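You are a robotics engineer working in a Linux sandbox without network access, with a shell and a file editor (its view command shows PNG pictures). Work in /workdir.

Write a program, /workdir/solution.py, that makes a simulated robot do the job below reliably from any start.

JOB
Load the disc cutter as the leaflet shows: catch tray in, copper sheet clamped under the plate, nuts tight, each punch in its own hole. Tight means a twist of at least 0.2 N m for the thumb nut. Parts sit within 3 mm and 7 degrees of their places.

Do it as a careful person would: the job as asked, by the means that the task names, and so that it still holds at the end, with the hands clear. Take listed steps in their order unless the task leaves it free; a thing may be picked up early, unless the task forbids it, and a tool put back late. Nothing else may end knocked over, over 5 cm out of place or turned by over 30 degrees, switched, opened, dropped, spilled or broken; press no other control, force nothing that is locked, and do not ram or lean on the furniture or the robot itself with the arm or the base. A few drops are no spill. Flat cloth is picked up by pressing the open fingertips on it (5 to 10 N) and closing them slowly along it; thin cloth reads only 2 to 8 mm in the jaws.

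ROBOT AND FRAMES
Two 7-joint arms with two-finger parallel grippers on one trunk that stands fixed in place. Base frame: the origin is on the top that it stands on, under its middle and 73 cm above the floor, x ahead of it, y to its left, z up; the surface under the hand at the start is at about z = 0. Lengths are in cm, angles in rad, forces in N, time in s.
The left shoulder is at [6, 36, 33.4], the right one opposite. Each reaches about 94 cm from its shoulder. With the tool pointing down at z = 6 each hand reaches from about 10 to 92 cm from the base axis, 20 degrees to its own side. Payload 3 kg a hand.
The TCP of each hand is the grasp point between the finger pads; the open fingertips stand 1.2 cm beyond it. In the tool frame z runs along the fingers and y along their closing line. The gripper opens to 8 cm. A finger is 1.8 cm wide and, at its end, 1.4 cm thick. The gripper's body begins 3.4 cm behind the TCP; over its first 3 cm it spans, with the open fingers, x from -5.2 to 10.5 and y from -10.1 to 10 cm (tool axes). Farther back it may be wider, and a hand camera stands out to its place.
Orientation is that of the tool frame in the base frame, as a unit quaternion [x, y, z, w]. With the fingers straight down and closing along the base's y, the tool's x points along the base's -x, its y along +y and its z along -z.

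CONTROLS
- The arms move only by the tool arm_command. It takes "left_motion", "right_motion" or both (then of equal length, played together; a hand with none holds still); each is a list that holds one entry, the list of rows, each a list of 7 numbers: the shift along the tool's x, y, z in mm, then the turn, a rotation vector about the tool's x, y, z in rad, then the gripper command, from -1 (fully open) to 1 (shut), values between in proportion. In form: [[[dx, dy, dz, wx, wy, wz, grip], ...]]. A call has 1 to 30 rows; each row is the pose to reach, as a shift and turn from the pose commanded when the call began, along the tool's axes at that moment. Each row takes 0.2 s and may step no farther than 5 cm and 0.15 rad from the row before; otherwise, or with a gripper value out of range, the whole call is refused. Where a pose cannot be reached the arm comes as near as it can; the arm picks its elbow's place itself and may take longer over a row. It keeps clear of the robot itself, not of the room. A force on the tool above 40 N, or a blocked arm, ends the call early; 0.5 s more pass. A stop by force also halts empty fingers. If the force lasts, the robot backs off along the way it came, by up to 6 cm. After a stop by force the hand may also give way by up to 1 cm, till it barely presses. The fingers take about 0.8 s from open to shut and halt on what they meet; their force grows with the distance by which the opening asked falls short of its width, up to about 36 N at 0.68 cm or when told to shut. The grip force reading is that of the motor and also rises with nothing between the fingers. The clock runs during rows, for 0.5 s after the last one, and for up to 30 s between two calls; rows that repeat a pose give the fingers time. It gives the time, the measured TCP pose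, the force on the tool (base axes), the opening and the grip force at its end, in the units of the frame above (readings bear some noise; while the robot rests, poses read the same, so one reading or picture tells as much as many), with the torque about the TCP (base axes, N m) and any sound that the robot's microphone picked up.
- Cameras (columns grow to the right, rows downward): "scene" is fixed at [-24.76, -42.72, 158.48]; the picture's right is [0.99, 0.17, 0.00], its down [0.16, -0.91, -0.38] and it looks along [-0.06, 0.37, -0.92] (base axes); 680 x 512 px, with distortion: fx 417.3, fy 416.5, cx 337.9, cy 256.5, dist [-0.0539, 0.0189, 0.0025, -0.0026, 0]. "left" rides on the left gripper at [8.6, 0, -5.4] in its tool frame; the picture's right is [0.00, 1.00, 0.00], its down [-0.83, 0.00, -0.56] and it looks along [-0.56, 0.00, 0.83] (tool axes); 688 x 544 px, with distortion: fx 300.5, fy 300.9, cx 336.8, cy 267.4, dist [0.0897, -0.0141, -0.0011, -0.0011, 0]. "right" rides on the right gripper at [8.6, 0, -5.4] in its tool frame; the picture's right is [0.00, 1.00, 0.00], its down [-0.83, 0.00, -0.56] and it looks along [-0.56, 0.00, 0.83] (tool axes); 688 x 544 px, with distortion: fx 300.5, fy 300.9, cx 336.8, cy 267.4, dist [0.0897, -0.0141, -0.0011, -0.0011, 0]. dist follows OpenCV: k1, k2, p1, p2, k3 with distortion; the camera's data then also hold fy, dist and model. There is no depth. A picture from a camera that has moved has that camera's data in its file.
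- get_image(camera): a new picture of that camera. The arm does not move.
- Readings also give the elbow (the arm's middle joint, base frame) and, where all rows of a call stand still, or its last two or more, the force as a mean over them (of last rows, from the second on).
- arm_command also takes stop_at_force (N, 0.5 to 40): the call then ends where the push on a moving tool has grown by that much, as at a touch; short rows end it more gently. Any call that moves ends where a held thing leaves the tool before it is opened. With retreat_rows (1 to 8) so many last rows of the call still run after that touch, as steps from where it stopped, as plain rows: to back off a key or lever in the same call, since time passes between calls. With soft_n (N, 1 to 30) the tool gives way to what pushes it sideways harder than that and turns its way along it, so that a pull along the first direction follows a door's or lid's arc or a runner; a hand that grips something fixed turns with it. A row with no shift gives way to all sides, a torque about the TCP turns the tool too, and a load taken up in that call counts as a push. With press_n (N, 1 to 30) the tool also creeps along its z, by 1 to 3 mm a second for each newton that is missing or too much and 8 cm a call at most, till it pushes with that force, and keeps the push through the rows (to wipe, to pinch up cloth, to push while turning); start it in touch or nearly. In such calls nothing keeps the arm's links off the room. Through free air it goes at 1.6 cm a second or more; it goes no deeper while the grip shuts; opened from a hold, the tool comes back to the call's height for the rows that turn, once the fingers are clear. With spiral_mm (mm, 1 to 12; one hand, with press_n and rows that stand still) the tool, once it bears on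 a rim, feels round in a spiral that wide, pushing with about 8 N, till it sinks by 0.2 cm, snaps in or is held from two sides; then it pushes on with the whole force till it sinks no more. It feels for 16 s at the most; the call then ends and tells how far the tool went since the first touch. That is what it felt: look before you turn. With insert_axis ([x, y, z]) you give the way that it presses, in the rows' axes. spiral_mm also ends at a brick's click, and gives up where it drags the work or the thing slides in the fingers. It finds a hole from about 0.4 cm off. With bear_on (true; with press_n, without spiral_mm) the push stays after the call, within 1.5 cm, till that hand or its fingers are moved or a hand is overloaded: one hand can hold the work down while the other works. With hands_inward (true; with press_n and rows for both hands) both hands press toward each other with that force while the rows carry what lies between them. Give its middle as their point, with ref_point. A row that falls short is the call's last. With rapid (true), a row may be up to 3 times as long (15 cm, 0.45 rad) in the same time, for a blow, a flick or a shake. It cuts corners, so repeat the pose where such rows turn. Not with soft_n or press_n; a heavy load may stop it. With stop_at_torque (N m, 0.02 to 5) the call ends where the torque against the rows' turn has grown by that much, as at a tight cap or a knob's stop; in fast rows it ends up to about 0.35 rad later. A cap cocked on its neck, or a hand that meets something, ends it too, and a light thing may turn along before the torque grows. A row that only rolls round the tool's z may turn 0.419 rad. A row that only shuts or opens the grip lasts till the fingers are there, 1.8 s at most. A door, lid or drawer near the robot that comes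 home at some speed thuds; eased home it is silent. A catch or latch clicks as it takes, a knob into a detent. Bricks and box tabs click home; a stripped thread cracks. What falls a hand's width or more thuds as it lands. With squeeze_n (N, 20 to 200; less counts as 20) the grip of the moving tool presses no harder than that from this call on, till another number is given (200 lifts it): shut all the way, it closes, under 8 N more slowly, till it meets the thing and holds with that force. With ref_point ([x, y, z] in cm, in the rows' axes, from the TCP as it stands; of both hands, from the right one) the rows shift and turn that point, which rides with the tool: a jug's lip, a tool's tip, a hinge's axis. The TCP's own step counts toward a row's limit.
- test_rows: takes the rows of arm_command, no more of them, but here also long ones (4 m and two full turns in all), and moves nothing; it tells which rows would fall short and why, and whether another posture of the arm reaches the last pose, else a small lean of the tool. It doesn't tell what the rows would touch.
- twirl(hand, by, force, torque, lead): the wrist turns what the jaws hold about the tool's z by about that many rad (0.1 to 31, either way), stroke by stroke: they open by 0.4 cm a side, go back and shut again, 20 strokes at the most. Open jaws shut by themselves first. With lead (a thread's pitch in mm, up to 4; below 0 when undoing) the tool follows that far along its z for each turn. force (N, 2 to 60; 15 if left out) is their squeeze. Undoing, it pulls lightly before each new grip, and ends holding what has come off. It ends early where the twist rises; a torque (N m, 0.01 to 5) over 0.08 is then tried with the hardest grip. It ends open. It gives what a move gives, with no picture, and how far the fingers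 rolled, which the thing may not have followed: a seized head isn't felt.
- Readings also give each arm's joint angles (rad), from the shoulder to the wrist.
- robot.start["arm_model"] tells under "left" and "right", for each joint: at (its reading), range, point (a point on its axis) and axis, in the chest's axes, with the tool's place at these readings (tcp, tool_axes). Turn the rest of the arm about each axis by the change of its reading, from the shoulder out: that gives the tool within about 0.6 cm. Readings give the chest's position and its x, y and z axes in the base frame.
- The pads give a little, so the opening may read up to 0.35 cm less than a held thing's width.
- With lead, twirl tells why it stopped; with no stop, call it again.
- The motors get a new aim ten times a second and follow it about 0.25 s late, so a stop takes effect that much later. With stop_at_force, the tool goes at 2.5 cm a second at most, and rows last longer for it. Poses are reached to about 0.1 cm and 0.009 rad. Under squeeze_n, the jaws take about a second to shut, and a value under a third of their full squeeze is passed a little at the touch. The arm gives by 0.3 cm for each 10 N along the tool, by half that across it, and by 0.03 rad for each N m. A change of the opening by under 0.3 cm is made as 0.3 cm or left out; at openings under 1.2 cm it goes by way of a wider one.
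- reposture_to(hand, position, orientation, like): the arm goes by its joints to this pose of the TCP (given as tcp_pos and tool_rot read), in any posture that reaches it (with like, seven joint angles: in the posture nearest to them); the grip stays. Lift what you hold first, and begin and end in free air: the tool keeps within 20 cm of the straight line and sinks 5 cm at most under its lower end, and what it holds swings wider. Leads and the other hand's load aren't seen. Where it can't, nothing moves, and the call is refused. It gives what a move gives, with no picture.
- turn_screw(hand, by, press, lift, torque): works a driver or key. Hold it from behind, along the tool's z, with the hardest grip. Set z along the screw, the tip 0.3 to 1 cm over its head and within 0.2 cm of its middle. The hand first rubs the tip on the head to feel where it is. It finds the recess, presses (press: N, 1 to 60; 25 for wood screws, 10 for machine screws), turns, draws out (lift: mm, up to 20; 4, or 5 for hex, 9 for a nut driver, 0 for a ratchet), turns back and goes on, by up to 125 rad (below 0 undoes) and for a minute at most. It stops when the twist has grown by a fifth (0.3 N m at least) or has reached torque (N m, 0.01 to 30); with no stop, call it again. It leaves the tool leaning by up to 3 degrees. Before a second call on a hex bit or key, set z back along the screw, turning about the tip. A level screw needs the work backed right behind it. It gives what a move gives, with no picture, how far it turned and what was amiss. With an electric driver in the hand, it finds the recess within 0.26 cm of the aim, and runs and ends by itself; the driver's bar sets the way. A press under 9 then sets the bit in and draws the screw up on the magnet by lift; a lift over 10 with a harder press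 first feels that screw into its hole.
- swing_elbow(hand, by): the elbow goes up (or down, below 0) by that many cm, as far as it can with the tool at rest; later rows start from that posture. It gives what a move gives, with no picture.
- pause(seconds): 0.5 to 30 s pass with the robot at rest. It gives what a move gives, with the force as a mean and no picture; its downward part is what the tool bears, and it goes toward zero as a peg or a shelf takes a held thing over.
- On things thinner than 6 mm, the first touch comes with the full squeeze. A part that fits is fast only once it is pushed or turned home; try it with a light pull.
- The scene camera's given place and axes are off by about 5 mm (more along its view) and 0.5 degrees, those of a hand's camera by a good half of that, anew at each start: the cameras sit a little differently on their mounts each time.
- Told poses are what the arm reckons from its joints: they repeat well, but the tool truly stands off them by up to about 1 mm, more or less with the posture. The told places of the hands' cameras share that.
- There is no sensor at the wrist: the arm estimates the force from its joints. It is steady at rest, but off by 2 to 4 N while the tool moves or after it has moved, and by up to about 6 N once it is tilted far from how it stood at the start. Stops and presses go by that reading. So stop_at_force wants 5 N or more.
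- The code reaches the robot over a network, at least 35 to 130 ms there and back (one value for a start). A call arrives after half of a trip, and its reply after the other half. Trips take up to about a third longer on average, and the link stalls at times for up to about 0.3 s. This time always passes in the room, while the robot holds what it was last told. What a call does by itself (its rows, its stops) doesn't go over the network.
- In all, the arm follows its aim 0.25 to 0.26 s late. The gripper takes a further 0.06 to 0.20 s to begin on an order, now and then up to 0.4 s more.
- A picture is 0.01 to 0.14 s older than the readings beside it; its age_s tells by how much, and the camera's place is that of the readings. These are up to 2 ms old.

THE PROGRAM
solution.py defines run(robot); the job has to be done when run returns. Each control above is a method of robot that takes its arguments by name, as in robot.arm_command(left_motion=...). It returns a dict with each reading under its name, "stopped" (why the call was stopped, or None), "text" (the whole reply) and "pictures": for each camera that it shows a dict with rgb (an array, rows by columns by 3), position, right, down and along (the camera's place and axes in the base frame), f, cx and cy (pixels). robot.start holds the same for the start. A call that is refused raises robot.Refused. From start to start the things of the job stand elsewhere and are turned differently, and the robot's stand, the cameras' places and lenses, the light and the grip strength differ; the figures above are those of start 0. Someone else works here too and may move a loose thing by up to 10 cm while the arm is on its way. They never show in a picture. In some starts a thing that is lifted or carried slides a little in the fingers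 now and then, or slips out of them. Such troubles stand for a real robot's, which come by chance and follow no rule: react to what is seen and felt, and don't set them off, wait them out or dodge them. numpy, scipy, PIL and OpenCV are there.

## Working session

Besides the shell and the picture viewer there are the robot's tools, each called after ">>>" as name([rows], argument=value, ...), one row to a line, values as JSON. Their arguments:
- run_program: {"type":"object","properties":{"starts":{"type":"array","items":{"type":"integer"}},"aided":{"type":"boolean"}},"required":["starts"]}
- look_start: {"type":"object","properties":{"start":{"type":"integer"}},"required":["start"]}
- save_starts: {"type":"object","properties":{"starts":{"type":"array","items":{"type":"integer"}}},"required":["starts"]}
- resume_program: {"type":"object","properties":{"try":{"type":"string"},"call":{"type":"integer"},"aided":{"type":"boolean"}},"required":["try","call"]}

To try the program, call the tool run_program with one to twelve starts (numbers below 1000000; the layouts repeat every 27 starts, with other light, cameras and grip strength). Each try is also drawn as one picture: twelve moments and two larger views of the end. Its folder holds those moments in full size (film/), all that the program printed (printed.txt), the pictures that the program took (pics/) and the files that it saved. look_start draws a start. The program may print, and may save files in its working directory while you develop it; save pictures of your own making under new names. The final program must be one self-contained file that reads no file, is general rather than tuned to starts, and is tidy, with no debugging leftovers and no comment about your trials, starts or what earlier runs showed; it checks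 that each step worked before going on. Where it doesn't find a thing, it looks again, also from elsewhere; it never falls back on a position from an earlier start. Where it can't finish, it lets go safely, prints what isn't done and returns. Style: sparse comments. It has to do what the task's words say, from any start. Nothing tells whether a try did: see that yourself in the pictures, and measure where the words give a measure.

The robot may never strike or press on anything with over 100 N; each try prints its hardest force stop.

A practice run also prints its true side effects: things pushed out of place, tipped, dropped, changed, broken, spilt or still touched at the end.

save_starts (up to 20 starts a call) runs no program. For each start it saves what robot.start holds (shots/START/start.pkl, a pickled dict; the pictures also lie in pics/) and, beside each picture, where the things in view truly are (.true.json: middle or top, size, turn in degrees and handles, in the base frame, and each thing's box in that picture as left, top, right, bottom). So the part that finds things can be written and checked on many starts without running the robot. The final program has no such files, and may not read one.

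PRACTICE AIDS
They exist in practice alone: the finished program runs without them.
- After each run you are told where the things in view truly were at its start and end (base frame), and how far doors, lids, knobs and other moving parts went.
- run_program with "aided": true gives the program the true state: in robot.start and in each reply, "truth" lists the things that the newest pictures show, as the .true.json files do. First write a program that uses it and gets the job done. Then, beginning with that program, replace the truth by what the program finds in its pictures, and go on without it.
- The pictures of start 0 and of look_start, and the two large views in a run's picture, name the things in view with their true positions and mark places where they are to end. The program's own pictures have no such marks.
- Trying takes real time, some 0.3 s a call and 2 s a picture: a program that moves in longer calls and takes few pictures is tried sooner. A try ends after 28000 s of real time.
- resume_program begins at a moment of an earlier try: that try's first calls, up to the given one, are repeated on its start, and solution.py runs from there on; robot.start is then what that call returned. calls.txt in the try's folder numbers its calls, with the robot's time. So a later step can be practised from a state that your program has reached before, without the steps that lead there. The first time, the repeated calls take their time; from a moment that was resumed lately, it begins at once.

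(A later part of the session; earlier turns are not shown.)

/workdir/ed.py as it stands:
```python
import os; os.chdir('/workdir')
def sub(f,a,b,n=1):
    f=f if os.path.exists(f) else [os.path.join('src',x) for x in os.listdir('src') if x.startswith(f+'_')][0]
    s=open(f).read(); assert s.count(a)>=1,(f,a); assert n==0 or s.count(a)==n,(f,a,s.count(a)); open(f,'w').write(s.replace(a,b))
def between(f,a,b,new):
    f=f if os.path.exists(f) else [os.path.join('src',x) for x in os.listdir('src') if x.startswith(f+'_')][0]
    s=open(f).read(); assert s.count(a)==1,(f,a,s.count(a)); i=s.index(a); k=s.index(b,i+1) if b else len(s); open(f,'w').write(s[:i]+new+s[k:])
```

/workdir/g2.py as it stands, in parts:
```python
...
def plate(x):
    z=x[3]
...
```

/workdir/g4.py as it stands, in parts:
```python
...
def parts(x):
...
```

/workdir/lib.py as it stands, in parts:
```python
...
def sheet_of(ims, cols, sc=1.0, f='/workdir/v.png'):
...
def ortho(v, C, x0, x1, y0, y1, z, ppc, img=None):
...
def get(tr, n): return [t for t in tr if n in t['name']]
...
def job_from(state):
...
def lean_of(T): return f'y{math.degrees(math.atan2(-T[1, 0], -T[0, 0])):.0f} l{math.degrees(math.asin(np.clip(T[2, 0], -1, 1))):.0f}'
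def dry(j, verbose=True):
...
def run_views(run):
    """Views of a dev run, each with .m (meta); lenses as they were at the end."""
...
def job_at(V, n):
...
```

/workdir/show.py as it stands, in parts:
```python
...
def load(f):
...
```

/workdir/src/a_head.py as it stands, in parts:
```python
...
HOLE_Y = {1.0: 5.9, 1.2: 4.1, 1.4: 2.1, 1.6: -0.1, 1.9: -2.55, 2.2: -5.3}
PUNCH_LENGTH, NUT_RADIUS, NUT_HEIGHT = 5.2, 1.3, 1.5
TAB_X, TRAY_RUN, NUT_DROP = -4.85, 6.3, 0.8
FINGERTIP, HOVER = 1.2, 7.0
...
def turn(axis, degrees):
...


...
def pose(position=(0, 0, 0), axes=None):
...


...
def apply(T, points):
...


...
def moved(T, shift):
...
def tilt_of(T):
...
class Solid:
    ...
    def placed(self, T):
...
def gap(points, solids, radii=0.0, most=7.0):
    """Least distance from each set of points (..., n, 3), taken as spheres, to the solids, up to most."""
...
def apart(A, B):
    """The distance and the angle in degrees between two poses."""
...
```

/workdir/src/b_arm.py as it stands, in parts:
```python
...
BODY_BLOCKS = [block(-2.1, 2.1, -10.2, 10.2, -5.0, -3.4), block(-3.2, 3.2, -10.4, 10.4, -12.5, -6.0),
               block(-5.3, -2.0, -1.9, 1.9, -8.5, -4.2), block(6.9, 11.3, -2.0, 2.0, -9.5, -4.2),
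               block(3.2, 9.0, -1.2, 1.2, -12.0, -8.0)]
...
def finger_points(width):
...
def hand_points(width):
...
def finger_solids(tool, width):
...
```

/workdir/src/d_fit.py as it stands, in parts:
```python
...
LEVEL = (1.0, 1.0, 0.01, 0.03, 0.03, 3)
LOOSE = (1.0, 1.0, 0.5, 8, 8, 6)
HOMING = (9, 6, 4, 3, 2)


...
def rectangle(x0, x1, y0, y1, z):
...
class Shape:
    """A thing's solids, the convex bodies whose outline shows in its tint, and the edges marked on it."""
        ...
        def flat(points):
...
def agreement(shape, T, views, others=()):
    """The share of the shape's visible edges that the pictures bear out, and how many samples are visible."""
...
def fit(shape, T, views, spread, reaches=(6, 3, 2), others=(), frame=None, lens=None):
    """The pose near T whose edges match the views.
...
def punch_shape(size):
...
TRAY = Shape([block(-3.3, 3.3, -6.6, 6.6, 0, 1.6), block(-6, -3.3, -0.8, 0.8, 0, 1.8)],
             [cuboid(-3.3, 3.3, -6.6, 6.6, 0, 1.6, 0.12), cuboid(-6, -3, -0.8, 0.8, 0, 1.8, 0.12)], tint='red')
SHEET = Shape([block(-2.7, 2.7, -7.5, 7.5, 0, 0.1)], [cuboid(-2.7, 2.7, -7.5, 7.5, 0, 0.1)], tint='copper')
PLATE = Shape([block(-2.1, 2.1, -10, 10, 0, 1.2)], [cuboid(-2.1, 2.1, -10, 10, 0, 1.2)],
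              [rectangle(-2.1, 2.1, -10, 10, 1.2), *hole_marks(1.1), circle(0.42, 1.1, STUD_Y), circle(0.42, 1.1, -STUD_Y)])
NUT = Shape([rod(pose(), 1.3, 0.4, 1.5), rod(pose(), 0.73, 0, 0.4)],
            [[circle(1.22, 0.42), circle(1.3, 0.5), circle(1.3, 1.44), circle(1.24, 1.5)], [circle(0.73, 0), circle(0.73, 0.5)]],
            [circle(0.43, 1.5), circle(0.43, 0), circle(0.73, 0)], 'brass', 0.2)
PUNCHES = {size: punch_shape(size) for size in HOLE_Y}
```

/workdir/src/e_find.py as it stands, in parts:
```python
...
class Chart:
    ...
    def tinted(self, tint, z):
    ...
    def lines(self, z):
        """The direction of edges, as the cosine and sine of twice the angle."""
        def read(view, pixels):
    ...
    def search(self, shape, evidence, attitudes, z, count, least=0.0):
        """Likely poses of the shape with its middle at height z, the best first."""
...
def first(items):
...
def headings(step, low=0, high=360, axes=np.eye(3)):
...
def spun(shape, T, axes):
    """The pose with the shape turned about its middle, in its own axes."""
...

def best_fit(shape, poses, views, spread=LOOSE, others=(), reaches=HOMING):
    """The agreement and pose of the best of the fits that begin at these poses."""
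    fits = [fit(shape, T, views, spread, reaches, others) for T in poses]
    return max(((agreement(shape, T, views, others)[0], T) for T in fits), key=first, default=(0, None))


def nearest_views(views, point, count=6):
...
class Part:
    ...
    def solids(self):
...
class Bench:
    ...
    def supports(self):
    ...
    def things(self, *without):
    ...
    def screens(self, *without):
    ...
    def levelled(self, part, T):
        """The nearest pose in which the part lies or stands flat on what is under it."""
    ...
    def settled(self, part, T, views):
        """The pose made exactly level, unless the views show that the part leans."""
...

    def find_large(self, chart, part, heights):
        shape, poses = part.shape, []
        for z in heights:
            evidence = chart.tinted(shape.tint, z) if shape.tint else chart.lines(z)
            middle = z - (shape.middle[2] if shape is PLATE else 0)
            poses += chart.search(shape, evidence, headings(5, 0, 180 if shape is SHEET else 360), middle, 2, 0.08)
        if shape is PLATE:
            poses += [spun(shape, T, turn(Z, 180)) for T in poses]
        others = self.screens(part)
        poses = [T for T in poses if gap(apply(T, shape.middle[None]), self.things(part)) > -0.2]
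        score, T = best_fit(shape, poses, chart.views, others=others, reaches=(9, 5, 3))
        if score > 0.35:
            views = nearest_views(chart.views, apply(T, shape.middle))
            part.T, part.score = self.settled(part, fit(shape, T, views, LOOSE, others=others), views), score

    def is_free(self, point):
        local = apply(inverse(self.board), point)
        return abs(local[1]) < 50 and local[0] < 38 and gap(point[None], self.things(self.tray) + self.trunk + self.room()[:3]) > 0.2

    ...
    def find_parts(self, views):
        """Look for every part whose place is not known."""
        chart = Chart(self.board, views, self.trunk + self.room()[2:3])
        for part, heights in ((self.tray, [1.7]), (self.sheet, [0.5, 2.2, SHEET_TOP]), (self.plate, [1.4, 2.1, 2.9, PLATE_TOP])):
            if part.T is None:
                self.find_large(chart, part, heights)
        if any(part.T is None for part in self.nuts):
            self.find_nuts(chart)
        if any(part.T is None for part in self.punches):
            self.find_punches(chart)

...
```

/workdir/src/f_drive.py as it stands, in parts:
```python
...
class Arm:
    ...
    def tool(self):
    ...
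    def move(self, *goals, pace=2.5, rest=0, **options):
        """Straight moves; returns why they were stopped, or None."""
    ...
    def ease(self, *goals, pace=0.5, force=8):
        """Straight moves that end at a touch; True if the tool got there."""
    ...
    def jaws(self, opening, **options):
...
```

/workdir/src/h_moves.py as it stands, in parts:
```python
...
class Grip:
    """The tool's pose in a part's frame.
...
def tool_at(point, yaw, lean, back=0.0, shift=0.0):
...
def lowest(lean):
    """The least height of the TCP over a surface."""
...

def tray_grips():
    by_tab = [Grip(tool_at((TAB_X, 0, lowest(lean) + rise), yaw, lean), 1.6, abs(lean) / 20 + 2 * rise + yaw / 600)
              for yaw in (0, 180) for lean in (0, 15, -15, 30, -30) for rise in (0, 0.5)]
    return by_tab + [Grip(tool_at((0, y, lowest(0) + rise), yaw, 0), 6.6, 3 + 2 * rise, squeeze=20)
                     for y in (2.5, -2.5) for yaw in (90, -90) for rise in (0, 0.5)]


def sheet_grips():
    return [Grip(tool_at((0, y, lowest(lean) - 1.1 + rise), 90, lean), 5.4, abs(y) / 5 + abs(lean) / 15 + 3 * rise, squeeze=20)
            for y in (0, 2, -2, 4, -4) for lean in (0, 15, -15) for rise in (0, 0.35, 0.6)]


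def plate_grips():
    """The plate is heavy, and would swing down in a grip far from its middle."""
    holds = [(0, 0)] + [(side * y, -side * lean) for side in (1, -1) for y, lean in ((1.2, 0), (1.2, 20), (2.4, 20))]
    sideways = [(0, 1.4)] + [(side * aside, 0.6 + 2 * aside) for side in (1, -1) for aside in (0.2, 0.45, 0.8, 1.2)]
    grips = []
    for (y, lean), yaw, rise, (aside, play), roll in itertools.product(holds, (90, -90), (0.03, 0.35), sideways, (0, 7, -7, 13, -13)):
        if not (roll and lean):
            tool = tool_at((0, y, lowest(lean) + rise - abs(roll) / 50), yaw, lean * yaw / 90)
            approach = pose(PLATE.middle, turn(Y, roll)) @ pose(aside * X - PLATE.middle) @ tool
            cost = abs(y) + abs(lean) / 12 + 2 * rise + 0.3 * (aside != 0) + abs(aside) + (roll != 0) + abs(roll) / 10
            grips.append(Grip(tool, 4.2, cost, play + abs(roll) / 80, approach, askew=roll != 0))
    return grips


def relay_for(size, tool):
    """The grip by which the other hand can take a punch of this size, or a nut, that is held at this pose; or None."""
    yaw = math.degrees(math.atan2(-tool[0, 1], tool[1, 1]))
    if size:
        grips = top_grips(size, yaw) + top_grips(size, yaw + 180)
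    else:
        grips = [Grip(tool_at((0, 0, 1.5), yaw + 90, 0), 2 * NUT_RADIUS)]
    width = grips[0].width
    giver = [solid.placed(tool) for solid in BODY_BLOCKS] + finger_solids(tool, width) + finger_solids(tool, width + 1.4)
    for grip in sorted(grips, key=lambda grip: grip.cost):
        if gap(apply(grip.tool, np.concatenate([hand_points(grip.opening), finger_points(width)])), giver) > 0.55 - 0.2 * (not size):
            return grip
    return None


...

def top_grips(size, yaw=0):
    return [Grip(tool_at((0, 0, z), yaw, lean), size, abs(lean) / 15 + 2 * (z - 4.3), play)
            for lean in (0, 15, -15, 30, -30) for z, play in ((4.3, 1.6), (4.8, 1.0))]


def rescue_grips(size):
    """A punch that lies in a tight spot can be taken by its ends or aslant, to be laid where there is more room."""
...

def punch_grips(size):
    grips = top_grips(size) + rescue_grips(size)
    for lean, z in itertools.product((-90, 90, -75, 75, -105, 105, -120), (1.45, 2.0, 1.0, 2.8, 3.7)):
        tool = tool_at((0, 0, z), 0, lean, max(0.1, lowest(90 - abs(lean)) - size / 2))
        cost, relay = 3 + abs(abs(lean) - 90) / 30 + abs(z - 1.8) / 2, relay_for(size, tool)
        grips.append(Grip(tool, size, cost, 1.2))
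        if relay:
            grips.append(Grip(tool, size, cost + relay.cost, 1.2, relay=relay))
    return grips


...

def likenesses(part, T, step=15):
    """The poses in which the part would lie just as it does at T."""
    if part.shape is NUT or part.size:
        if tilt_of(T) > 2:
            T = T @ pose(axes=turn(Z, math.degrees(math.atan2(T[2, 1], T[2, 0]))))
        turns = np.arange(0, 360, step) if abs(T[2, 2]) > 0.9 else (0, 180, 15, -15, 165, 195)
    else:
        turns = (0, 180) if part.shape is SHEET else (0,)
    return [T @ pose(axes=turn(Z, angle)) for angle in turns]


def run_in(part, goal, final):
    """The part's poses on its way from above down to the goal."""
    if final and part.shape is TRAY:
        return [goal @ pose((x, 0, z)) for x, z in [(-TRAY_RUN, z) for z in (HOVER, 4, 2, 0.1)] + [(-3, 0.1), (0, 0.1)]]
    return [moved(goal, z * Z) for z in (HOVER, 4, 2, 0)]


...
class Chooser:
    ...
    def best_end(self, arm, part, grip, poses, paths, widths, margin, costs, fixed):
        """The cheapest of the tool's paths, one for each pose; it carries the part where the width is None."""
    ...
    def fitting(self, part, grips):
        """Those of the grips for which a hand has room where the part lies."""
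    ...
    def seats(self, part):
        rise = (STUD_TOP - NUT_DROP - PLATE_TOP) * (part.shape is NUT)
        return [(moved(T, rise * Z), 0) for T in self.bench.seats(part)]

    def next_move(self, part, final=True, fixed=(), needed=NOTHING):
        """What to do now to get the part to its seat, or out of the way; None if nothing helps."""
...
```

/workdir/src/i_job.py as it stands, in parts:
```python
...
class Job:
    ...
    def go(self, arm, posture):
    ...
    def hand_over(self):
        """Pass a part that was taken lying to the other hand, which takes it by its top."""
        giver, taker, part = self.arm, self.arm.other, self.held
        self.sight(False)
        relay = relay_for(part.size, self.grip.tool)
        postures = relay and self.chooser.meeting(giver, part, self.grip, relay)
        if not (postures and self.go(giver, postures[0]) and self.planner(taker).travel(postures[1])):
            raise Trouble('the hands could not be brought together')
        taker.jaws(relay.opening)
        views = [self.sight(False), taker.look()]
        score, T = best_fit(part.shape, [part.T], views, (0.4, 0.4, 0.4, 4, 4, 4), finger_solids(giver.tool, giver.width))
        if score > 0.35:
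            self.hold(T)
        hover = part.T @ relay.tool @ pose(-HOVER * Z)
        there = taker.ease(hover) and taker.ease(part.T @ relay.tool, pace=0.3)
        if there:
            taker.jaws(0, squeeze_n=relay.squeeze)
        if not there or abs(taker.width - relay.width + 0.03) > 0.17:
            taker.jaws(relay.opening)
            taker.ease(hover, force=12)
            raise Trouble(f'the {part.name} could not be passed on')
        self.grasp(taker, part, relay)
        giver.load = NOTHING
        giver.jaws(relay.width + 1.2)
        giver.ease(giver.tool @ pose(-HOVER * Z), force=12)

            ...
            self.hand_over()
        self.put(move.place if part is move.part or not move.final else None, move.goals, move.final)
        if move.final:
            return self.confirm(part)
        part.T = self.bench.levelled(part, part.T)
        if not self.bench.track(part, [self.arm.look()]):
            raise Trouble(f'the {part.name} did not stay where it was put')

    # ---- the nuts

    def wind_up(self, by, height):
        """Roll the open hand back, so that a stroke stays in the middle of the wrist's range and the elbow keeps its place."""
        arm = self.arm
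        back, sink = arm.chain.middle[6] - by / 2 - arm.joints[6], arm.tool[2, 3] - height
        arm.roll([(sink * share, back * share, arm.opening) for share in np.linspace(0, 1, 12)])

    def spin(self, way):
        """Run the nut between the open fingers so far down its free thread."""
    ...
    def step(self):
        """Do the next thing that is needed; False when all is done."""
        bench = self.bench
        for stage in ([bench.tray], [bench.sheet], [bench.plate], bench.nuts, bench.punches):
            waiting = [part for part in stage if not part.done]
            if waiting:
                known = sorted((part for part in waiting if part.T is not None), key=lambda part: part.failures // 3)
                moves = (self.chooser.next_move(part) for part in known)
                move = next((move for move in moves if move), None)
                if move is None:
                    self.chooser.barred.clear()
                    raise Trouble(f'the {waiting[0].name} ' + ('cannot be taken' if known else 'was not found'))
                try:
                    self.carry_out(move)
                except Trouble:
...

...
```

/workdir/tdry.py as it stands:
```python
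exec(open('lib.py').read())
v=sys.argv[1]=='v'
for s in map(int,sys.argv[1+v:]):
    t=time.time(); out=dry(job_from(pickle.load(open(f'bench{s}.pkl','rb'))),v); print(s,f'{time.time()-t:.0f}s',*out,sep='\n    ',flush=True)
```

```bash
cd /workdir && cat src/a_head.py | sed -n 1,179p; sed -n 1,40p src/b_arm.py
```

```text
"""Loads a disc cutter: catch tray, copper sheet, guide plate, two thumb nuts and six punches.

Lengths are in cm. Every part is found with the hand cameras, and each grasp is chosen with a
model of the arms and of what stands on the bench.
"""
import copy
import functools
import itertools
import math

import cv2
import numpy as np
from scipy import ndimage
from scipy.optimize import linear_sum_assignment
from scipy.sparse.csgraph import dijkstra
from scipy.spatial.transform import Rotation

HANDS = ('left', 'right')
X, Y, Z = np.eye(3)
NOTHING = np.zeros((0, 3))

# The cutter's frame: origin on the bench under the base, x toward the back stop, y toward the small holes.
BOARD_TOP, SLOT_FLOOR, DIE_TOP, STUD_TOP = 0.9, 1.2, 5.1, 8.0
SHEET_TOP, PLATE_TOP = 5.2, 6.4
STUD_Y = 8.6
HOLE_Y = {1.0: 5.9, 1.2: 4.1, 1.4: 2.1, 1.6: -0.1, 1.9: -2.55, 2.2: -5.3}
PUNCH_LENGTH, NUT_RADIUS, NUT_HEIGHT = 5.2, 1.3, 1.5
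TAB_X, TRAY_RUN, NUT_DROP = -4.85, 6.3, 0.8
FINGERTIP, HOVER = 1.2, 7.0


class Trouble(Exception):
    """A step did not come off; the caller may look again and retry."""


# ---------------------------------------------------------------- geometry

def turn(axis, degrees):
    return cv2.Rodrigues(np.asarray(axis, float) * math.radians(degrees))[0]


def unit(v):
    return np.asarray(v, float) / np.maximum(np.linalg.norm(v, axis=-1, keepdims=True), 1e-9)


def ramp(value, zero, one):
    return np.clip((value - zero) / (one - zero), 0, 1)


def pose(position=(0, 0, 0), axes=None):
    T = np.eye(4)
    T[:3, 3] = position
    if axes is not None:
        T[:3, :3] = axes
    return T


def twisted(x):
    """The pose for a shift and a rotation vector."""
    return pose(x[:3], cv2.Rodrigues(np.array(x[3:6], float))[0])


def apply(T, points):
    return np.asarray(points, float) @ T[:3, :3].T + T[:3, 3]


def inverse(T):
    return pose(-T[:3, :3].T @ T[:3, 3], T[:3, :3].T)


def moved(T, shift):
    return pose(T[:3, 3] + shift, T[:3, :3])


def rotvec(R):
    return Rotation.from_matrix(R).as_rotvec()


def heading(T):
    return math.degrees(math.atan2(T[1, 0], T[0, 0]))


def tilt_of(T):
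    return math.degrees(math.acos(np.clip(T[2, 2], -1, 1)))


def upright(T):
    return pose(T[:3, 3], turn(Z, heading(T)))


def swing_onto(a, b):
    """The shortest turn that takes direction a to direction b."""
    hinge = np.cross(unit(a), unit(b))
    return turn(unit(hinge) if hinge.any() else X, math.degrees(math.acos(np.clip(unit(a) @ unit(b), -1, 1))))


def tool_axes(yaw, lean=0.0):
    """Fingers down with the camera facing along yaw; a positive lean lifts the camera's side."""
    return turn(Z, yaw) @ turn(Y, lean) @ np.diag([-1.0, 1.0, -1.0])


def box_surface(low, high, step):
    ticks = [np.linspace(a, b, max(2, math.ceil((b - a) / step) + 1)) for a, b in zip(low, high)]
    grid = np.stack(np.meshgrid(*ticks, indexing='ij'), -1).reshape(-1, 3)
    return grid[(np.isclose(grid, low) | np.isclose(grid, high)).any(1)]


class Solid:
    """A box, or a cylinder along z, given by its bounds in a frame."""

    def __init__(self, T, low, high, round_=False):
        low, high = np.array(low, float), np.array(high, float)
        self.T, self.half, self.round = T @ pose((low + high) / 2), (high - low) / 2, round_

    def placed(self, T):
        return Solid(T @ self.T, -self.half, self.half, self.round)

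    def grown(self, margin):
        return Solid(self.T, -self.half - margin, self.half + margin, self.round)

    def distance(self, points):
        local = np.abs((points - self.T[:3, 3]) @ self.T[:3, :3])
        if self.round:
            d = np.stack([np.hypot(local[..., 0], local[..., 1]) - self.half[0], local[..., 2] - self.half[2]], -1)
        else:
            d = local - self.half
        return np.linalg.norm(np.maximum(d, 0), axis=-1) + np.minimum(d.max(-1), 0)

    def surface(self, step=0.7):
        points = box_surface(-self.half, self.half, step)
        if self.round:
            radius = np.maximum(np.hypot(points[:, 0], points[:, 1]), self.half[0])
            points[:, :2] *= (self.half[0] / radius)[:, None]
        return apply(self.T, points)


def block(x0, x1, y0, y1, z0, z1):
    return Solid(pose(), (x0, y0, z0), (x1, y1, z1))


def rod(T, radius, z0, z1):
    return Solid(T, (-radius, -radius, z0), (radius, radius, z1), True)


def hidden(points, eye, solids):
    """Which of the points (n, 3) the solids hide from the eye."""
    if not len(solids):
        return np.zeros(len(points), bool)
    frames = np.array([solid.T for solid in solids])
    half = np.array([solid.half * ([0.92, 0.92, 1] if solid.round else 1) for solid in solids])[:, None] - 0.03
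    start = (points - frames[:, None, :3, 3]) @ frames[:, :3, :3]
    way = (eye - points) @ frames[:, :3, :3] + 1e-9
    enter, leave = (-np.sign(way) * half - start) / way, (np.sign(way) * half - start) / way
    near = np.maximum(np.maximum(enter[..., 0], enter[..., 1]), enter[..., 2])
    far = np.minimum(np.minimum(leave[..., 0], leave[..., 1]), leave[..., 2])
    return ((near < far) & (far > 0) & (near < 1)).any(0)


def gap(points, solids, radii=0.0, most=7.0):
    """Least distance from each set of points (..., n, 3), taken as spheres, to the solids, up to most."""
    flat, radii = points.reshape(-1, 3), np.broadcast_to(radii, points.shape[:-1]).ravel()
    least, far = np.full(len(flat), float(most)), most + radii.max(initial=0)
    x, y, z = np.ascontiguousarray(flat.T)
    for solid in solids:
        (cx, cy, cz), (ex, ey, ez) = solid.T[:3, 3], np.abs(solid.T[:3, :3]) @ solid.half + far
        near = np.flatnonzero((z < cz + ez) & (np.abs(x - cx) < ex) & (np.abs(y - cy) < ey))
        if len(near):
            least[near] = np.minimum(least[near], solid.distance(flat[near]) - radii[near])
    return least.reshape(points.shape[:-1]).min(-1, initial=most)


def carried(frames, points):
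    """The points as they lie in each of several frames."""
    return points @ frames[..., :3, :3].swapaxes(-1, -2) + frames[..., None, :3, 3]


def apart(A, B):
    """The distance and the angle in degrees between two poses."""
    return np.linalg.norm(A[:3, 3] - B[:3, 3]), math.degrees(np.linalg.norm(rotvec(A[:3, :3].T @ B[:3, :3])))

# ---------------------------------------------------------------- the arms

CAMERA = (8.6, 0, -5.4)
BODY_BLOCKS = [block(-2.1, 2.1, -10.2, 10.2, -5.0, -3.4), block(-3.2, 3.2, -10.4, 10.4, -12.5, -6.0),
               block(-5.3, -2.0, -1.9, 1.9, -8.5, -4.2), block(6.9, 11.3, -2.0, 2.0, -9.5, -4.2),
               block(3.2, 9.0, -1.2, 1.2, -12.0, -8.0)]
FINGER_BLOCKS = [block(-0.9, 0.9, 0, 1.45, -0.7, FINGERTIP), block(-1.0, 1.0, 0.3, 2.1, -2.0, -0.7),
                 block(-1.1, 1.1, 0.3, 2.7, -3.4, -2.0)]
HAND_BODY = np.concatenate([solid.surface(step) for solid, step in zip(BODY_BLOCKS, (0.9, 1.7, 1.1, 1.1, 2.0))])
FINGER = np.concatenate([solid.surface(step) for solid, step in zip(FINGER_BLOCKS, (0.5, 0.7, 0.8))])


def finger_points(width):
    one = FINGER + np.multiply.outer(width, Y / 2)[..., None, :]
    return np.concatenate([one, one * [1, -1, 1]], -2)


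def hand_points(width):
    return np.concatenate([HAND_BODY, finger_points(width)])


def finger_solids(tool, width):
    sides = [tool @ pose(axes=turn(Z, angle)) @ pose(Y * width / 2) for angle in (0, 180)]
    return [solid.placed(side) for side in sides for solid in FINGER_BLOCKS]


class Chain:
    """Kinematics of one arm, for many postures at once."""

    RADII = np.array([6.5, 6.3, 6.3, 6.0, 5.5, 5.0, 5.0, 5.3, 5.3, 5.0, 4.8])

    def __init__(self, model, chest):
        self.at = np.array(model['at'])
        self.low, self.high = np.array(model['range']).T
        self.middle = (self.low + self.high) / 2
        self.point = apply(chest, model['point'])
        self.axis = np.array([chest[:3, :3] @ unit(a) for a in model['axis']])
        self.tool = chest @ pose(model['tcp'], Rotation.from_matrix(np.array(model['tool_axes']).T).as_matrix())
        self.shoulder = self.point[0]
```

```bash
cd /workdir && cat > t.py <<'EOF'
exec(open('lib.py').read())
ims=[]
V=run_views('033_start123'); ns=list(V.meta)
def strip(V,ns,T,sh,z,n=3):
    vs=nearest_views([V[k] for k in ns],apply(T,sh.middle),n)
    return [ortho(v,T,-4,4,-10.5,10.5,z,30) for v in vs]
st=V.meta[ns[20]]['state']
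ims+=strip(V,ns[1:15],st['parts'][0][0],TRAY,1.6)
ims+=strip(V,ns[1:15],st['parts'][2][0],PLATE,1.2)
V=run_views('033_start124'); ns=list(V.meta); st=V.meta[ns[-1]]['state']
ims+=strip(V,ns[-16:],st['parts'][2][0],PLATE,1.2,4)
sheet_of(ims,2,1)
EOF
python3 t.py
```

```text
(no output)
```

View /workdir/v.png

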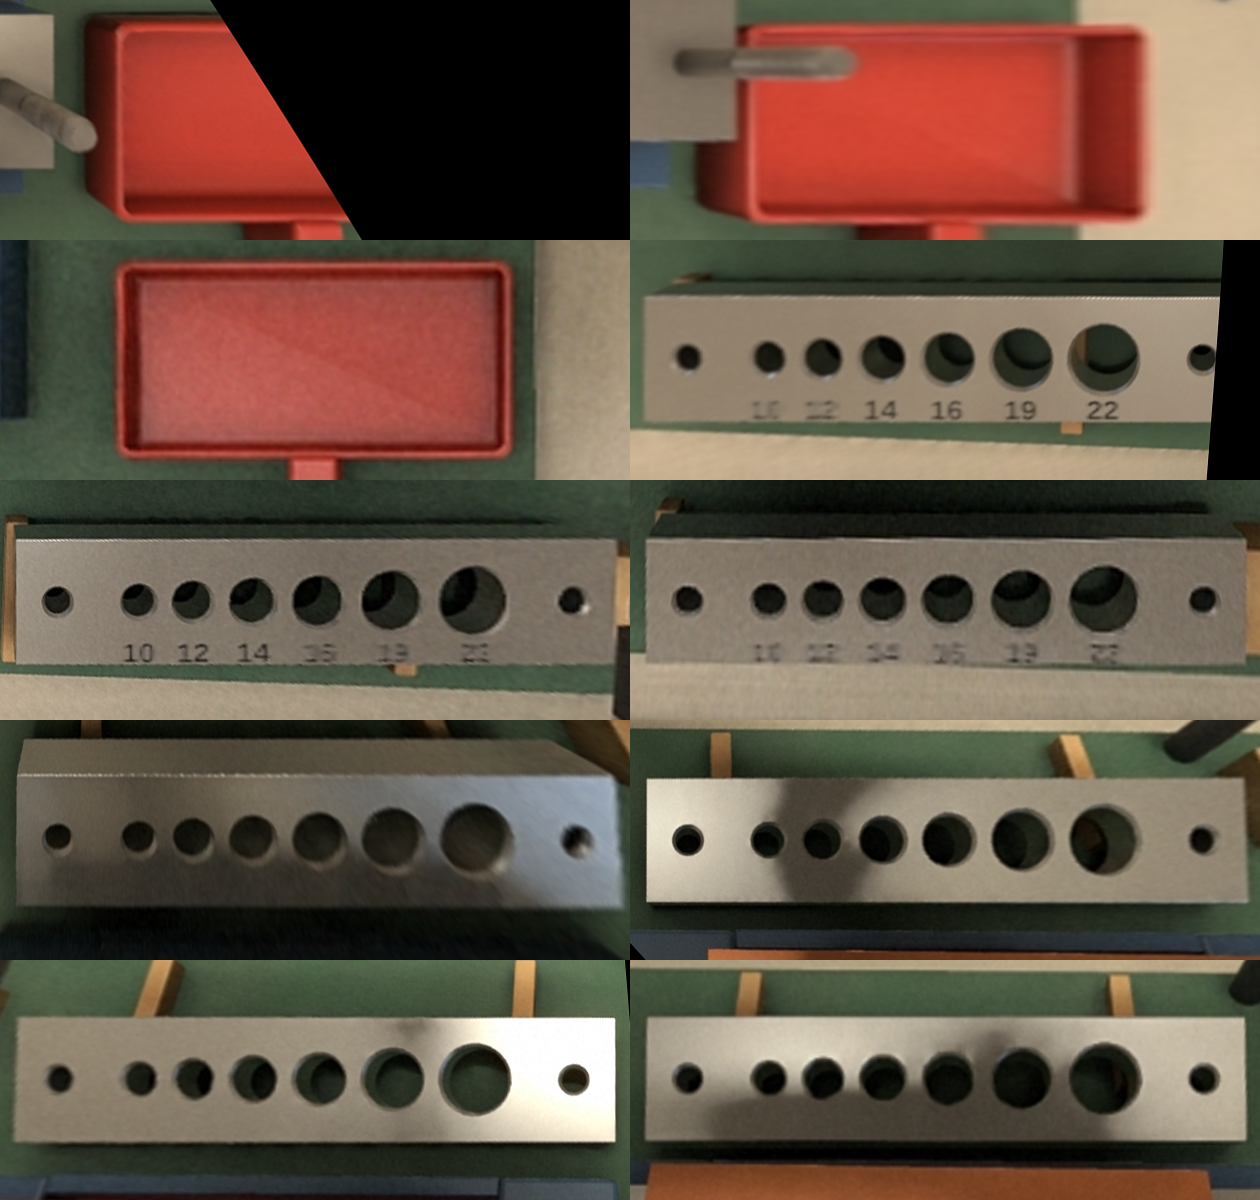

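```bash
cd /workdir && cat > t.py <<'EOF'
exec(open('lib.py').read())
DIG=Shape(PLATE.blocks,marks=[rectangle(-1.85,-1.55,y+d,y+d+0.01,1.2) for y in HOLE_Y.values() for d in (-0.25,0.25)])
RIM=Shape(TRAY.blocks,marks=[rectangle(-2.98,2.98,-6.28,6.28,1.6)])
FLOOR=Shape(TRAY.blocks,marks=[rectangle(-1.98,1.98,-5.28,5.28,1.6)])
def each(sh,T,vs,others): return sorted((round(s,2) for s,c in (agreement(sh,T,[v],others) for v in vs) if c>40),reverse=True)[:5]
for r in sorted(glob.glob('runs/03[023]_start*'))+sorted(glob.glob('runs/025*')):
    r=r.split('/')[1]
    V=run_views(r); ns=list(V.meta)
    k=next(i for i,n in enumerate(ns) if V.meta[n]['state']['parts'][0][0] is not None)
    j=job_at(V,ns[k]); b=j.bench; vs=[V[n] for n in ns[:k]]
    p=nearest_views(vs,b.plate.middle); t=nearest_views(vs,b.tray.middle); o=b.screens(b.plate); ot=b.screens(b.tray)
    M=b.plate.T@pose(3.4*X)
    print(r,'plate %.2f blank %.2f'%(agreement(DIG,b.plate.T,p,o)[0],agreement(DIG,M,p,o)[0]),'tray %.2f blank %.2f'%(agreement(RIM,b.tray.T,t,ot)[0],agreement(FLOOR,b.tray.T,t,ot)[0]), 'scores %.2f %.2f %.2f'%tuple(agreement(q.shape,q.T,vs,b.screens(q))[0] for q in (b.tray,b.sheet,b.plate)))
V=run_views('033_start124'); ns=list(V.meta); j=job_at(V,ns[-1]); b=j.bench
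p=nearest_views([V[n] for n in ns[-16:]],b.plate.middle); print('flipped',agreement(DIG,b.plate.T,p,b.screens(b.plate)))
EOF
python3 t.py
```

```text
030_start109 plate 0.47 blank 0.00 tray 0.62 blank 0.17 scores 0.52 0.64 0.66
030_start110 plate 0.43 blank 0.00 tray 0.69 blank 0.25 scores 0.66 0.70 0.60
030_start111 plate 0.44 blank 0.00 tray 0.66 blank 0.12 scores 0.56 0.66 0.55
030_start112 plate 0.39 blank 0.00 tray 0.57 blank 0.19 scores 0.63 0.82 0.81
030_start114 plate 0.51 blank 0.00 tray 0.78 blank 0.13 scores 0.63 0.76 0.69
030_start116 plate 0.50 blank 0.00 tray 0.63 blank 0.21 scores 0.71 0.75 0.70
032_start109 plate 0.42 blank 0.00 tray 0.60 blank 0.17 scores 0.65 0.78 0.79
032_start110 plate 0.40 blank 0.00 tray 0.73 blank 0.23 scores 0.73 0.84 0.81
032_start116 plate 0.47 blank 0.00 tray 0.68 blank 0.22 scores 0.74 0.91 0.86
032_start117 plate 0.47 blank 0.05 tray 0.78 blank 0.20 scores 0.78 0.92 0.84
032_start120 plate 0.49 blank 0.00 tray 0.60 blank 0.18 scores 0.68 0.78 0.72
032_start5 plate 0.61 blank 0.00 tray 0.56 blank 0.22 scores 0.73 0.88 0.79
033_start122 plate 0.60 blank 0.00 tray 0.53 blank 0.25 scores 0.62 0.68 0.73
033_start123 plate 0.47 blank 0.00 tray 0.74 blank 0.21 scores 0.70 0.86 0.79
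033_start124 plate 0.42 blank 0.00 tray 0.61 blank 0.23 scores 0.69 0.84 0.81
033_start125 plate 0.44 blank 0.00 tray 0.58 blank 0.23 scores 0.69 0.88 0.81
025_start0 plate 0.43 blank 0.11 tray 0.61 blank 0.23 scores 0.61 0.73 0.71
025_start10 plate 0.45 blank 0.00 tray 0.36 blank 0.14 scores 0.60 0.70 0.71
025_start11 plate 0.60 blank 0.01 tray 0.53 blank 0.17 scores 0.63 0.57 0.56
025_start5 plate 0.64 blank 0.00 tray 0.61 blank 0.21 scores 0.67 0.79 0.73
flipped (np.float64(0.05650825190710744), 1008)
```

```bash
cd /workdir && cp -r src src_032 && cat > t.py <<'EOF'
from ed import *
sub('d',"""PUNCHES = {size: punch_shape(size) for size in HOLE_Y}
""","""PUNCHES = {size: punch_shape(size) for size in HOLE_Y}
# What shows only on the upper side: the tray's rim and the plate's numbers.
TOPS = {TRAY: Shape(TRAY.blocks, marks=[rectangle(-2.98, 2.98, -6.28, 6.28, 1.6)]),
        PLATE: Shape(PLATE.blocks, marks=[rectangle(-1.85, -1.55, y + side, y + side + 0.01, 1.2)
                                          for y in HOLE_Y.values() for side in (-0.25, 0.25)])}
""")
sub('d',"LOOSE = (1.0, 1.0, 0.5, 8, 8, 6)\n","LOOSE = (1.0, 1.0, 0.5, 8, 8, 6)\nFALLEN = (2.0, 2.0, 2.0, 20, 20, 15)\n")
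sub('e','''def best_fit(shape''','''def overturned(shape, T):
    return spun(shape, T, turn(Y if shape is PLATE else X, 180))


def best_fit(shape''')
between('e',"    def find_large(","    def is_free(",'''    def find_large(self, chart, part, heights, fallen):
        """Find the tray, sheet or plate. One that may have fallen can lean on anything, with either side up."""
        shape, others, poses = part.shape, self.screens(part), []
        for z in heights + [3.6, 5.6] * fallen:
            evidence = chart.tinted(shape.tint, z) if shape.tint else chart.lines(z)
            middle = z - (shape.middle[2] if shape is PLATE else 0)
            poses += chart.search(shape, evidence, headings(5, 0, 180 if shape is SHEET else 360), middle, 2, 0.08)
        if shape is PLATE or shape is TRAY and fallen:
            poses += [spun(shape, T, turn(Z, 180)) for T in poses]
        poses = [T for T in poses if gap(apply(T, shape.middle[None]), self.things(part)) > -0.2]
        score, T = best_fit(shape, poses, chart.views, others=others, reaches=(9, 5, 3))
        if fallen:
            tilts = [turn(X, angle) for angle in (0, 20, -20)] + [turn(Y, angle) for angle in (25, -25, 70, -70)]
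            fits = [fit(shape, spun(shape, start, tilt), nearest_views(chart.views, apply(start, shape.middle)),
                        FALLEN, (24, 16, 9, 5, 3), others) for start in poses for tilt in tilts]
            score, T = max([(score, T), best_fit(shape, fits, chart.views, others=others, reaches=())], key=first)
        if score > 0.35:
            views = nearest_views(chart.views, apply(T, shape.middle))
            T = self.right_way_up(part, T, views) if fallen or shape is SHEET else T
            part.T, part.score = self.settled(part, fit(shape, T, views, LOOSE, others=others), views), score

    def right_way_up(self, part, T, views):
        """Of the poses with the same outline, the one that is borne out; for the sheet the one most like its seat."""
        def evidence(T):
            share, count = agreement(TOPS[part.shape], T, views, self.screens(part))
            return (share - 0.25) * count

        sides = [T, overturned(part.shape, T)]
        if part.shape is SHEET:
            return min(sides + [spun(SHEET, T, turn(Z, 180)) for T in sides], key=lambda T: apart(T, self.cutter.T)[1])
        return max(sides, key=evidence)

''')
sub('e',"""            if part.T is None:
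                self.find_large(chart, part, heights)
""","""            for fallen in (False, True)[part.failures > 0:]:
                if part.T is None:
                    self.find_large(chart, part, heights, fallen)
""")
between('h',"def tray_grips():","def plate_grips():",'''def tray_grips():
    grips = [Grip(tool_at((TAB_X, 0, lowest(lean) + rise), yaw, lean), 1.6, abs(lean) / 20 + 2 * rise + yaw / 600)
             for yaw in (0, 180) for lean in (0, 15, -15, 30, -30) for rise in (0, 0.5)]
    grips += [Grip(tool_at((0, y, lowest(lean) + rise), yaw, lean), 6.6, 3 + abs(lean) / 20 + 2 * rise, 1.4, squeeze=20)
              for y in (2.5, -2.5) for yaw in (90, -90) for lean in (0, 20, -20) for rise in (0, 0.5)]
    walls = [(0, 6.45, 0), (0, -6.45, 0)] + [(x, y, 90) for x in (3.15, -3.15) for y in (3, -3)]
    return grips + [Grip(tool_at((x, y, lowest(lean) + 0.3), yaw + about, lean), WALL, 5 + abs(lean) / 20, squeeze=20, askew=True)
                    for x, y, yaw in walls for about in (0, 180) for lean in (0, 25, -25)]


def sheet_grips():
    return [Grip(tool_at((0, y, lowest(lean) - 1.1 + rise), yaw, lean), 5.4, abs(y) / 5 + abs(lean) / 15 + 3 * rise, squeeze=20)
            for y in (0, 2, -2, 4, -4, 6, -6) for yaw in (90, -90) for lean in (0, 15, -15) for rise in (0, 0.35, 0.6)]


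''')
between('h',"def relay_for(","def top_grips(",'''def relay_for(part, held):
    """The grip by which the other hand can take over a part that is held so, or None."""
    yaw = math.degrees(math.atan2(-held.tool[0, 1], held.tool[1, 1]))
    if part.size:
        grips = top_grips(part.size, yaw) + top_grips(part.size, yaw + 180)
    elif part.shape is NUT:
        grips = [Grip(tool_at((0, 0, 1.5), yaw + 90, 0), 2 * NUT_RADIUS)]
    else:
        grips = [copy.copy(grip) for grip in plain_grips(part)
                 if not grip.askew and apart(grip.tool, grip.approach)[0] < 0.1 and grip.tool[:3, 0] @ held.tool[:3, 0] > -0.3]
    giver = [solid.placed(held.tool) for solid in BODY_BLOCKS]
    giver += finger_solids(held.tool, held.width) + finger_solids(held.tool, held.width + 1.4)
    for grip in sorted(grips, key=lambda grip: grip.cost):
        taker = apply(grip.tool, np.concatenate([hand_points(grip.opening), finger_points(grip.width)]))
        if gap(taker, giver) > (0.35 if part.shape is NUT else 0.55):
            return grip
    return None


def nut_grips():
    """A nut on its rim is let go half upright, and falls the rest of the way."""
    width, holds = 2 * NUT_RADIUS, ((0.42, 0, 1.6), (0.7, 0, 1.0), (0.6, 0.45, 1.0), (0.6, -0.45, 1.0), (1.2, 0, 1.0))
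    grips = [Grip(tool_at((0, 0, 1.0), 0, lean, back, shift), width, abs(lean) / 20 + 3 * (back - 0.42) + 2 * abs(shift), play)
             for lean in (0, 15, -15, 30, -30, 45, -45, 60, 70) for back, shift, play in holds]
    for (lean, leaning), back in itertools.product(((90, 42), (70, 30), (-72, -22)), (0.5, 0.9)):
        grips.append(Grip(tool_at((0, 0, 1.0), 0, leaning, back + 0.4), width, 5 + back + (lean < 0), 1.2,
                          tool_at((0, 0, 1.0), 0, lean, back), askew=True))
    return grips


''')
between('h',"def punch_grips(size):","def likenesses(",'''def lying_grips(size):
    return [Grip(tool_at((0, 0, z), 0, lean, max(0.1, lowest(90 - abs(lean)) - size / 2)), size,
                 3 + abs(abs(lean) - 90) / 30 + abs(z - 1.8) / 2, 1.2)
            for lean in (-90, 90, -75, 75, -105, 105, -120) for z in (1.45, 2.0, 1.0, 2.8, 3.7)]


def underside_grips(part):
    """Grips for a part that lies upside down."""
    flip = overturned(part.shape, pose())
    if part.shape is NUT:
        return [Grip(flip @ tool_at((0, 0, 0.55), 0, lean, back), 2 * NUT_RADIUS, 4 + abs(lean) / 20 + 2 * back, 1.2)
                for lean in (0, 15, -15, 30) for back in (0.9, 1.15, 1.6)]
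    return [Grip(flip @ grip.tool, grip.width, grip.cost + 4, grip.opening - grip.width, flip @ grip.approach, grip.squeeze, True)
            for grip in plain_grips(part) if part.shape in TOPS and grip.width > WALL]


@functools.cache
def plain_grips(part):
    if part.size:
        return top_grips(part.size) + lying_grips(part.size) + rescue_grips(part.size)
    return {TRAY: tray_grips, SHEET: sheet_grips, PLATE: plate_grips, NUT: nut_grips}[part.shape]()


@functools.cache
def grips_for(part):
    """The ways to hold a part, the safest first."""
    passed = lying_grips(part.size) if part.size else underside_grips(part)
    for grip in passed:
        grip.relay = relay_for(part, grip)
        grip.cost += grip.relay.cost if grip.relay else 0
    grips = [grip for grip in plain_grips(part) + [grip for grip in passed if grip.relay]
             if grip.width == WALL or gap(apply(grip.approach, hand_points(grip.opening)), part.shape.blocks) > 0.1]
    return sorted(grips, key=lambda grip: grip.cost)


''')
between('h',"def likenesses(","def run_in(",'''def likenesses(part, T, step=15):
    """The poses in which the part would lie just as it does at T."""
    if not (part.shape is NUT or part.size):
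        return [T]
    if tilt_of(T) > 2:
        T = T @ pose(axes=turn(Z, math.degrees(math.atan2(T[2, 1], T[2, 0]))))
    turns = np.arange(0, 360, step) if abs(T[2, 2]) > 0.9 else (0, 180, 15, -15, 165, 195)
    return [T @ pose(axes=turn(Z, angle)) for angle in turns]


''')
sub('h',"""        return [(moved(T, rise * Z), 0) for T in self.bench.seats(part)]
""","""        return [(T @ pose(rise * Z, turn(Z, angle)), angle / 60)
                for T in self.bench.seats(part) for angle in ((0, 180) if part.shape is SHEET else (0,))]
""")
s=open('src/h_moves.py').read()
s=s.rstrip('\n')+'''

    def drags(self, part):
        """The shifts by which a part can be drawn aside, each with its cost: least where it can then be taken, or falls flat."""
        bench, origin, rated = self.bench, part.T, []
        around = bench.things(part) + bench.room() + bench.trunk + bench.supports()[2:4]
        points = apply(origin, part.shape.points)
        for axes, way in itertools.product(headings(30), (2, 4)):
            shift = way * axes[:, 0]
            room = gap(points + np.linspace(0, 1, 5)[:, None, None] * shift, around + bench.supports()[1:2])
            if room.min() > max(min(room[0], 0.3) - 0.15, -0.5):
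                part.T = bench.levelled(part, moved(origin, shift))
                grip = next(self.fitting(part, grips_for(part)), Grip(pose(), 0, 15))
                topples = 4 * (not part.size and abs(origin[2, 2]) < 0.5) * axes[:, 0] @ origin[:3, 2]
                rated.append((shift, grip.cost + topples + way / 4 - gap(points[:, None] + shift, around, most=4).mean()))
        part.T = origin
        return rated

    def drag_ends(self, part):
        """For each arm that can draw the part aside under its shut fingertips: an end that holds the tool's path."""
        column = part.middle + np.outer(np.arange(8, -1, -0.1), Z)
        top = column[np.argmax(gap(column[:, None], part.solids()) < 0.05)]
        tools = [(tool_at(top + 0.4 * Z, yaw, lean, FINGERTIP), abs(lean) / 15) for yaw in range(0, 360, 30) for lean in (0, 20, -20, 35)]
        rated = [([moved(tool, step) for step in (HOVER * Z, 2 * Z, 0, shift / 2, shift, shift + 3 * Z)], cost + leaning)
                 for shift, cost in self.drags(part) for tool, leaning in tools]
        for arm in self.arms if rated else ():
            paths, costs = map(np.array, zip(*rated))
            end = self.best_end(arm, part, Grip(pose(), 0), paths, paths, [0] * 5 + [None], -9, costs, self.bench.parts)
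            if end:
                yield end, arm
'''
open('src/h_moves.py','w').write(s)
sub('a',"TAB_X, TRAY_RUN, NUT_DROP = -4.85, 6.3, 0.8","TAB_X, WALL, TRAY_RUN, NUT_DROP = -4.85, 0.3, 6.3, 0.8")
sub('i',"relay_for(part.size, self.grip.tool)","relay_for(part, self.grip)")
sub('i',"Pass a part that was taken lying to the other hand","Pass a part that was taken lying or upside down to the other hand")
sub('i','''    # ---- the nuts
''','''    def drag(self, part):
        """Draw a part that can't be taken where it lies a little aside, if there is a way to."""
        end, arm = min(self.chooser.drag_ends(part), key=lambda choice: choice[0].cost, default=(None, None))
        if end and self.go(arm, end.posture):
            _, near, touch, _, drawn, _ = end.T
            arm.jaws(0)
            if arm.ease(near) and not arm.ease(moved(touch, -2 * Z), pace=0.2, force=6):
                arm.move(moved(arm.tool, drawn[:3, 3] - touch[:3, 3]), pace=0.25,
                         press_n=14 if part.shape is PLATE else 8, insert_axis=(-arm.tool[2, :3]).tolist())
            arm.ease(moved(arm.tool, HOVER * Z), force=20)

    # ---- the nuts
''')
sub('i',"""                if move is None:
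                    self.chooser.barred.clear()
""","""                if move is None:
                    if known and not self.chooser.barred:
                        self.drag(known[0])
                    self.chooser.barred.clear()
""")
EOF
PYTHONPATH=. python3 t.py; cat > t2.py <<'EOF'
exec(open('lib.py').read())
for s,name in ((122,'tray'),(123,'tray'),(125,'tray'),(124,'plate')):
    V=run_views(f'033_start{s}')
    ns=list(V.meta); j=job_at(V,ns[-1]); b=j.bench; p=getattr(b,name); p.T=None; p.failures=1
    tags=[n for n in ns if V.meta[n]['tag']=='view_from'][-26 if name=='tray' else -14:]
    views=[V[n] for n in tags[:14]]
    c=[t for n in tags for t in V.meta[n]['truth'] if name in t['name']][-1]
    t=time.time(); b.find_parts(views); print(s,(p.middle-c['centre']).round(2),round(tilt_of(p.T)),c['tilt'],round(p.score,2),f'{time.time()-t:.0f}s')
    t=time.time(); g=grips_for(p); print(len(g),'grips',sum(bool(x.relay) for x in g),f'{time.time()-t:.1f}s')
    t=time.time(); m=j.chooser.next_move(p); print(m and (m.part.name,m.arm.name,m.final,m.grip.width,m.grip.tool[:3,3].round(1),round(m.cost,1)),f'{time.time()-t:.1f}s')
    if not m:
        t=time.time(); print([(s.round(1)[:2].tolist(),round(c,1)) for s,c in j.chooser.drags(p)],f'{time.time()-t:.1f}s')
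        for e,a in j.chooser.drag_ends(p): print(a.name,e.cost,lean_of(e.T[2]),(e.T[4]-e.T[2])[:3,3].round(1),f'{time.time()-t:.1f}s')
        p.T=b.levelled(p,moved(p.T,(e.T[4]-e.T[2])[:3,3])); print(dry(j)[:3])
EOF
python3 t2.py
```

```text
122 [-0.02 -0.09 -0.09] 31 31 0.76 11s
104 grips 24 1.7s
('catch tray', 'left', False, 0.3, array([0. , 6.4, 1.7]), np.float64(8.5)) 8.6s
123 [-0.09 -0.    0.09] 20 20 0.76 11s
104 grips 24 1.6s
('catch tray', 'left', True, 1.6, array([-4.8,  0. ,  1.4]), np.float64(0.5)) 0.1s
125 [-0.04 -0.07 -0.06] 25 26 0.76 10s
104 grips 24 1.8s
('catch tray', 'right', True, 1.6, array([-4.8,  0. ,  1.4]), np.float64(0.7)) 0.2s
124 [ 0.03  0.02 -0.01] 160 160 0.82 35s
1368 grips 684 13.6s
None 0.6s
[([2.0, 0.0], np.float64(3.2)), ([4.0, 0.0], np.float64(3.7)), ([1.7, 1.0], np.float64(3.2)), ([3.5, 2.0], np.float64(3.7)), ([1.0, 1.7], np.float64(3.5)), ([2.0, 3.5], np.float64(4.0)), ([0.0, 2.0], np.float64(12.4)), ([-1.0, 1.7], np.float64(13.1)), ([-1.0, -1.7], np.float64(13.1)), ([-0.0, -2.0], np.float64(12.5)), ([1.0, -1.7], np.float64(3.6)), ([1.7, -1.0], np.float64(3.3))] 4.4s
right 3.2295108430688426 y90 l0 [2. 0. 0.] 9.1s
left 3.215876143802556 y-90 l0 [2. 0. 0.] 9.6s
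['guide plate r ASIDE[11.0, -0.0, 2.0] T0 RELAY y-90 l01.45ASKEW g[0.0, -1.2, -0.2] c6.5+0.4+2.8 y-90 l0>y-90 l0 5s', 'guide plate l   g[0.0, 0.0, 1.4] c0.1+0.0+2.6 y-90 l0>y-90 l0 0s', 'thumb nut r   g[0.0, 0.0, 1.4] c0.0+0.0+0.1 y122 l0>y90 l-0 0s']
```

```bash
cd /workdir && cat > t.py <<'EOF'
from ed import *
sub('h',"approach = pose(PLATE.middle, turn(Y, roll)) @ pose(aside * X - PLATE.middle) @ tool\n","approach = pose(PLATE.middle, turn(Y, roll)) @ pose(aside * X - PLATE.middle) @ tool if aside or roll else None\n")
sub('h',"if not grip.askew and apart(grip.tool, grip.approach)[0] < 0.1 and grip","if not grip.askew and grip.approach is grip.tool and grip")
EOF
PYTHONPATH=. python3 t.py; cat > t.py <<'EOF'
exec(open('lib.py').read())
j=job_from(pickle.load(open('bench13.pkl','rb')))
for p in j.bench.parts[:6]:
    t=time.time(); g=grips_for(p); print(p.name,len(g),f'{time.time()-t:.1f}s')
import json
out=[]
for s in range(27):
    for f in glob.glob(f'shots/{s}/**/*.true.json',recursive=True):
        d=json.load(open(f)); d=d if isinstance(d,list) else d.get('things',d)
        c=[t for t in d if 'cutter base' in t['name']]
        if c: out.append(f"{s}:{c[0]['centre'][0]:.0f},{c[0]['centre'][1]:.0f}"); break
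print(*out)
EOF
python3 t.py; timeout 500 python3 tdry.py 4 10 11 13 29 44 | cut -c1-170
```

```text
catch tray 104 1.7s
copper sheet 126 0.0s
guide plate 1368 5.7s
thumb nut 63 0.0s
thumb nut 63 0.0s
10 mm punch 122 0.8s
0:29,4 1:34,9 2:34,9 3:34,4 4:29,4 5:34,9 6:34,9 7:34,14 8:29,4 9:29,4 10:34,4 11:34,9 12:29,9 13:29,9 14:34,9 15:34,4 16:34,4 18:34,14 20:34,9 21:34,9 22:24,4 23:34,9 24:34,9 25:34,9
4
    21s
    catch tray l   g[-4.8, 0.0, 1.9] c1.0+0.2+3.1 y72 l-0>y-0 l0 3s
    14 mm punch l   g[0.0, 0.0, 4.3] c2.0+1.3+4.2 y-164 l-30>y-90 l-30 2s
    22 mm punch l ASIDE[-12.0, 6.0, 0.0] T0 RELAY y-0 l04.8 g[-0.3, 0.0, 2.0] c4.1+2.8+0.4 y7 l0>y120 l0 5s
    16 mm punch l  RELAY y-0 l04.3 g[-0.6, 0.0, 1.4] c3.2+0.1+0.3 y1 l0>y90 l0 1s
10
    18s
    copper sheet r   g[0.0, -2.0, 0.3] c0.4+2.1+1.2 y90 l0>y90 l-0 1s
    guide plate l   g[-0.8, 0.0, 1.4] c1.2+0.6+2.3 y-90 l0>y-90 l0 7s
    thumb nut r   g[0.4, 0.0, 1.1] c3.5+3.3+0.6 y-1 l21>y-150 l70 1s
11
    23s
    guide plate l ASIDE[11.0, -0.0, 2.0] T0 ASKEW g[-0.3, 0.0, 1.1] c2.9+2.4+2.6 y-91 l-1>y-90 l-0 11s
    thumb nut r   g[0.3, 0.0, 1.6] c2.3+3.8+0.1 y-31 l30>y135 l30 2s
13
    19s
    guide plate r   g[-1.2, 0.0, 1.8] c2.2+2.8+0.9 y90 l0>y90 l0 6s
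29
    19s
    thumb nut r ASIDE[-22.0, 4.0, 0.0] T0  g[0.0, 0.0, 1.4] c0.0+0.1+0.6 y169 l0>y150 l-0 3s
    guide plate r   g[0.8, 0.0, 1.8] c1.8+1.2+1.1 y97 l-0>y-90 l0 7s
    22 mm punch l   g[0.0, 0.0, 4.3] c2.0+1.1+0.8 y-90 l-30>y90 l-30 1s
44
    17s
    22 mm punch l  RELAY y-0 l04.3 g[-0.3, 0.0, 1.4] c3.2+0.5+0.0 y0 l0>y90 l0 2s
```

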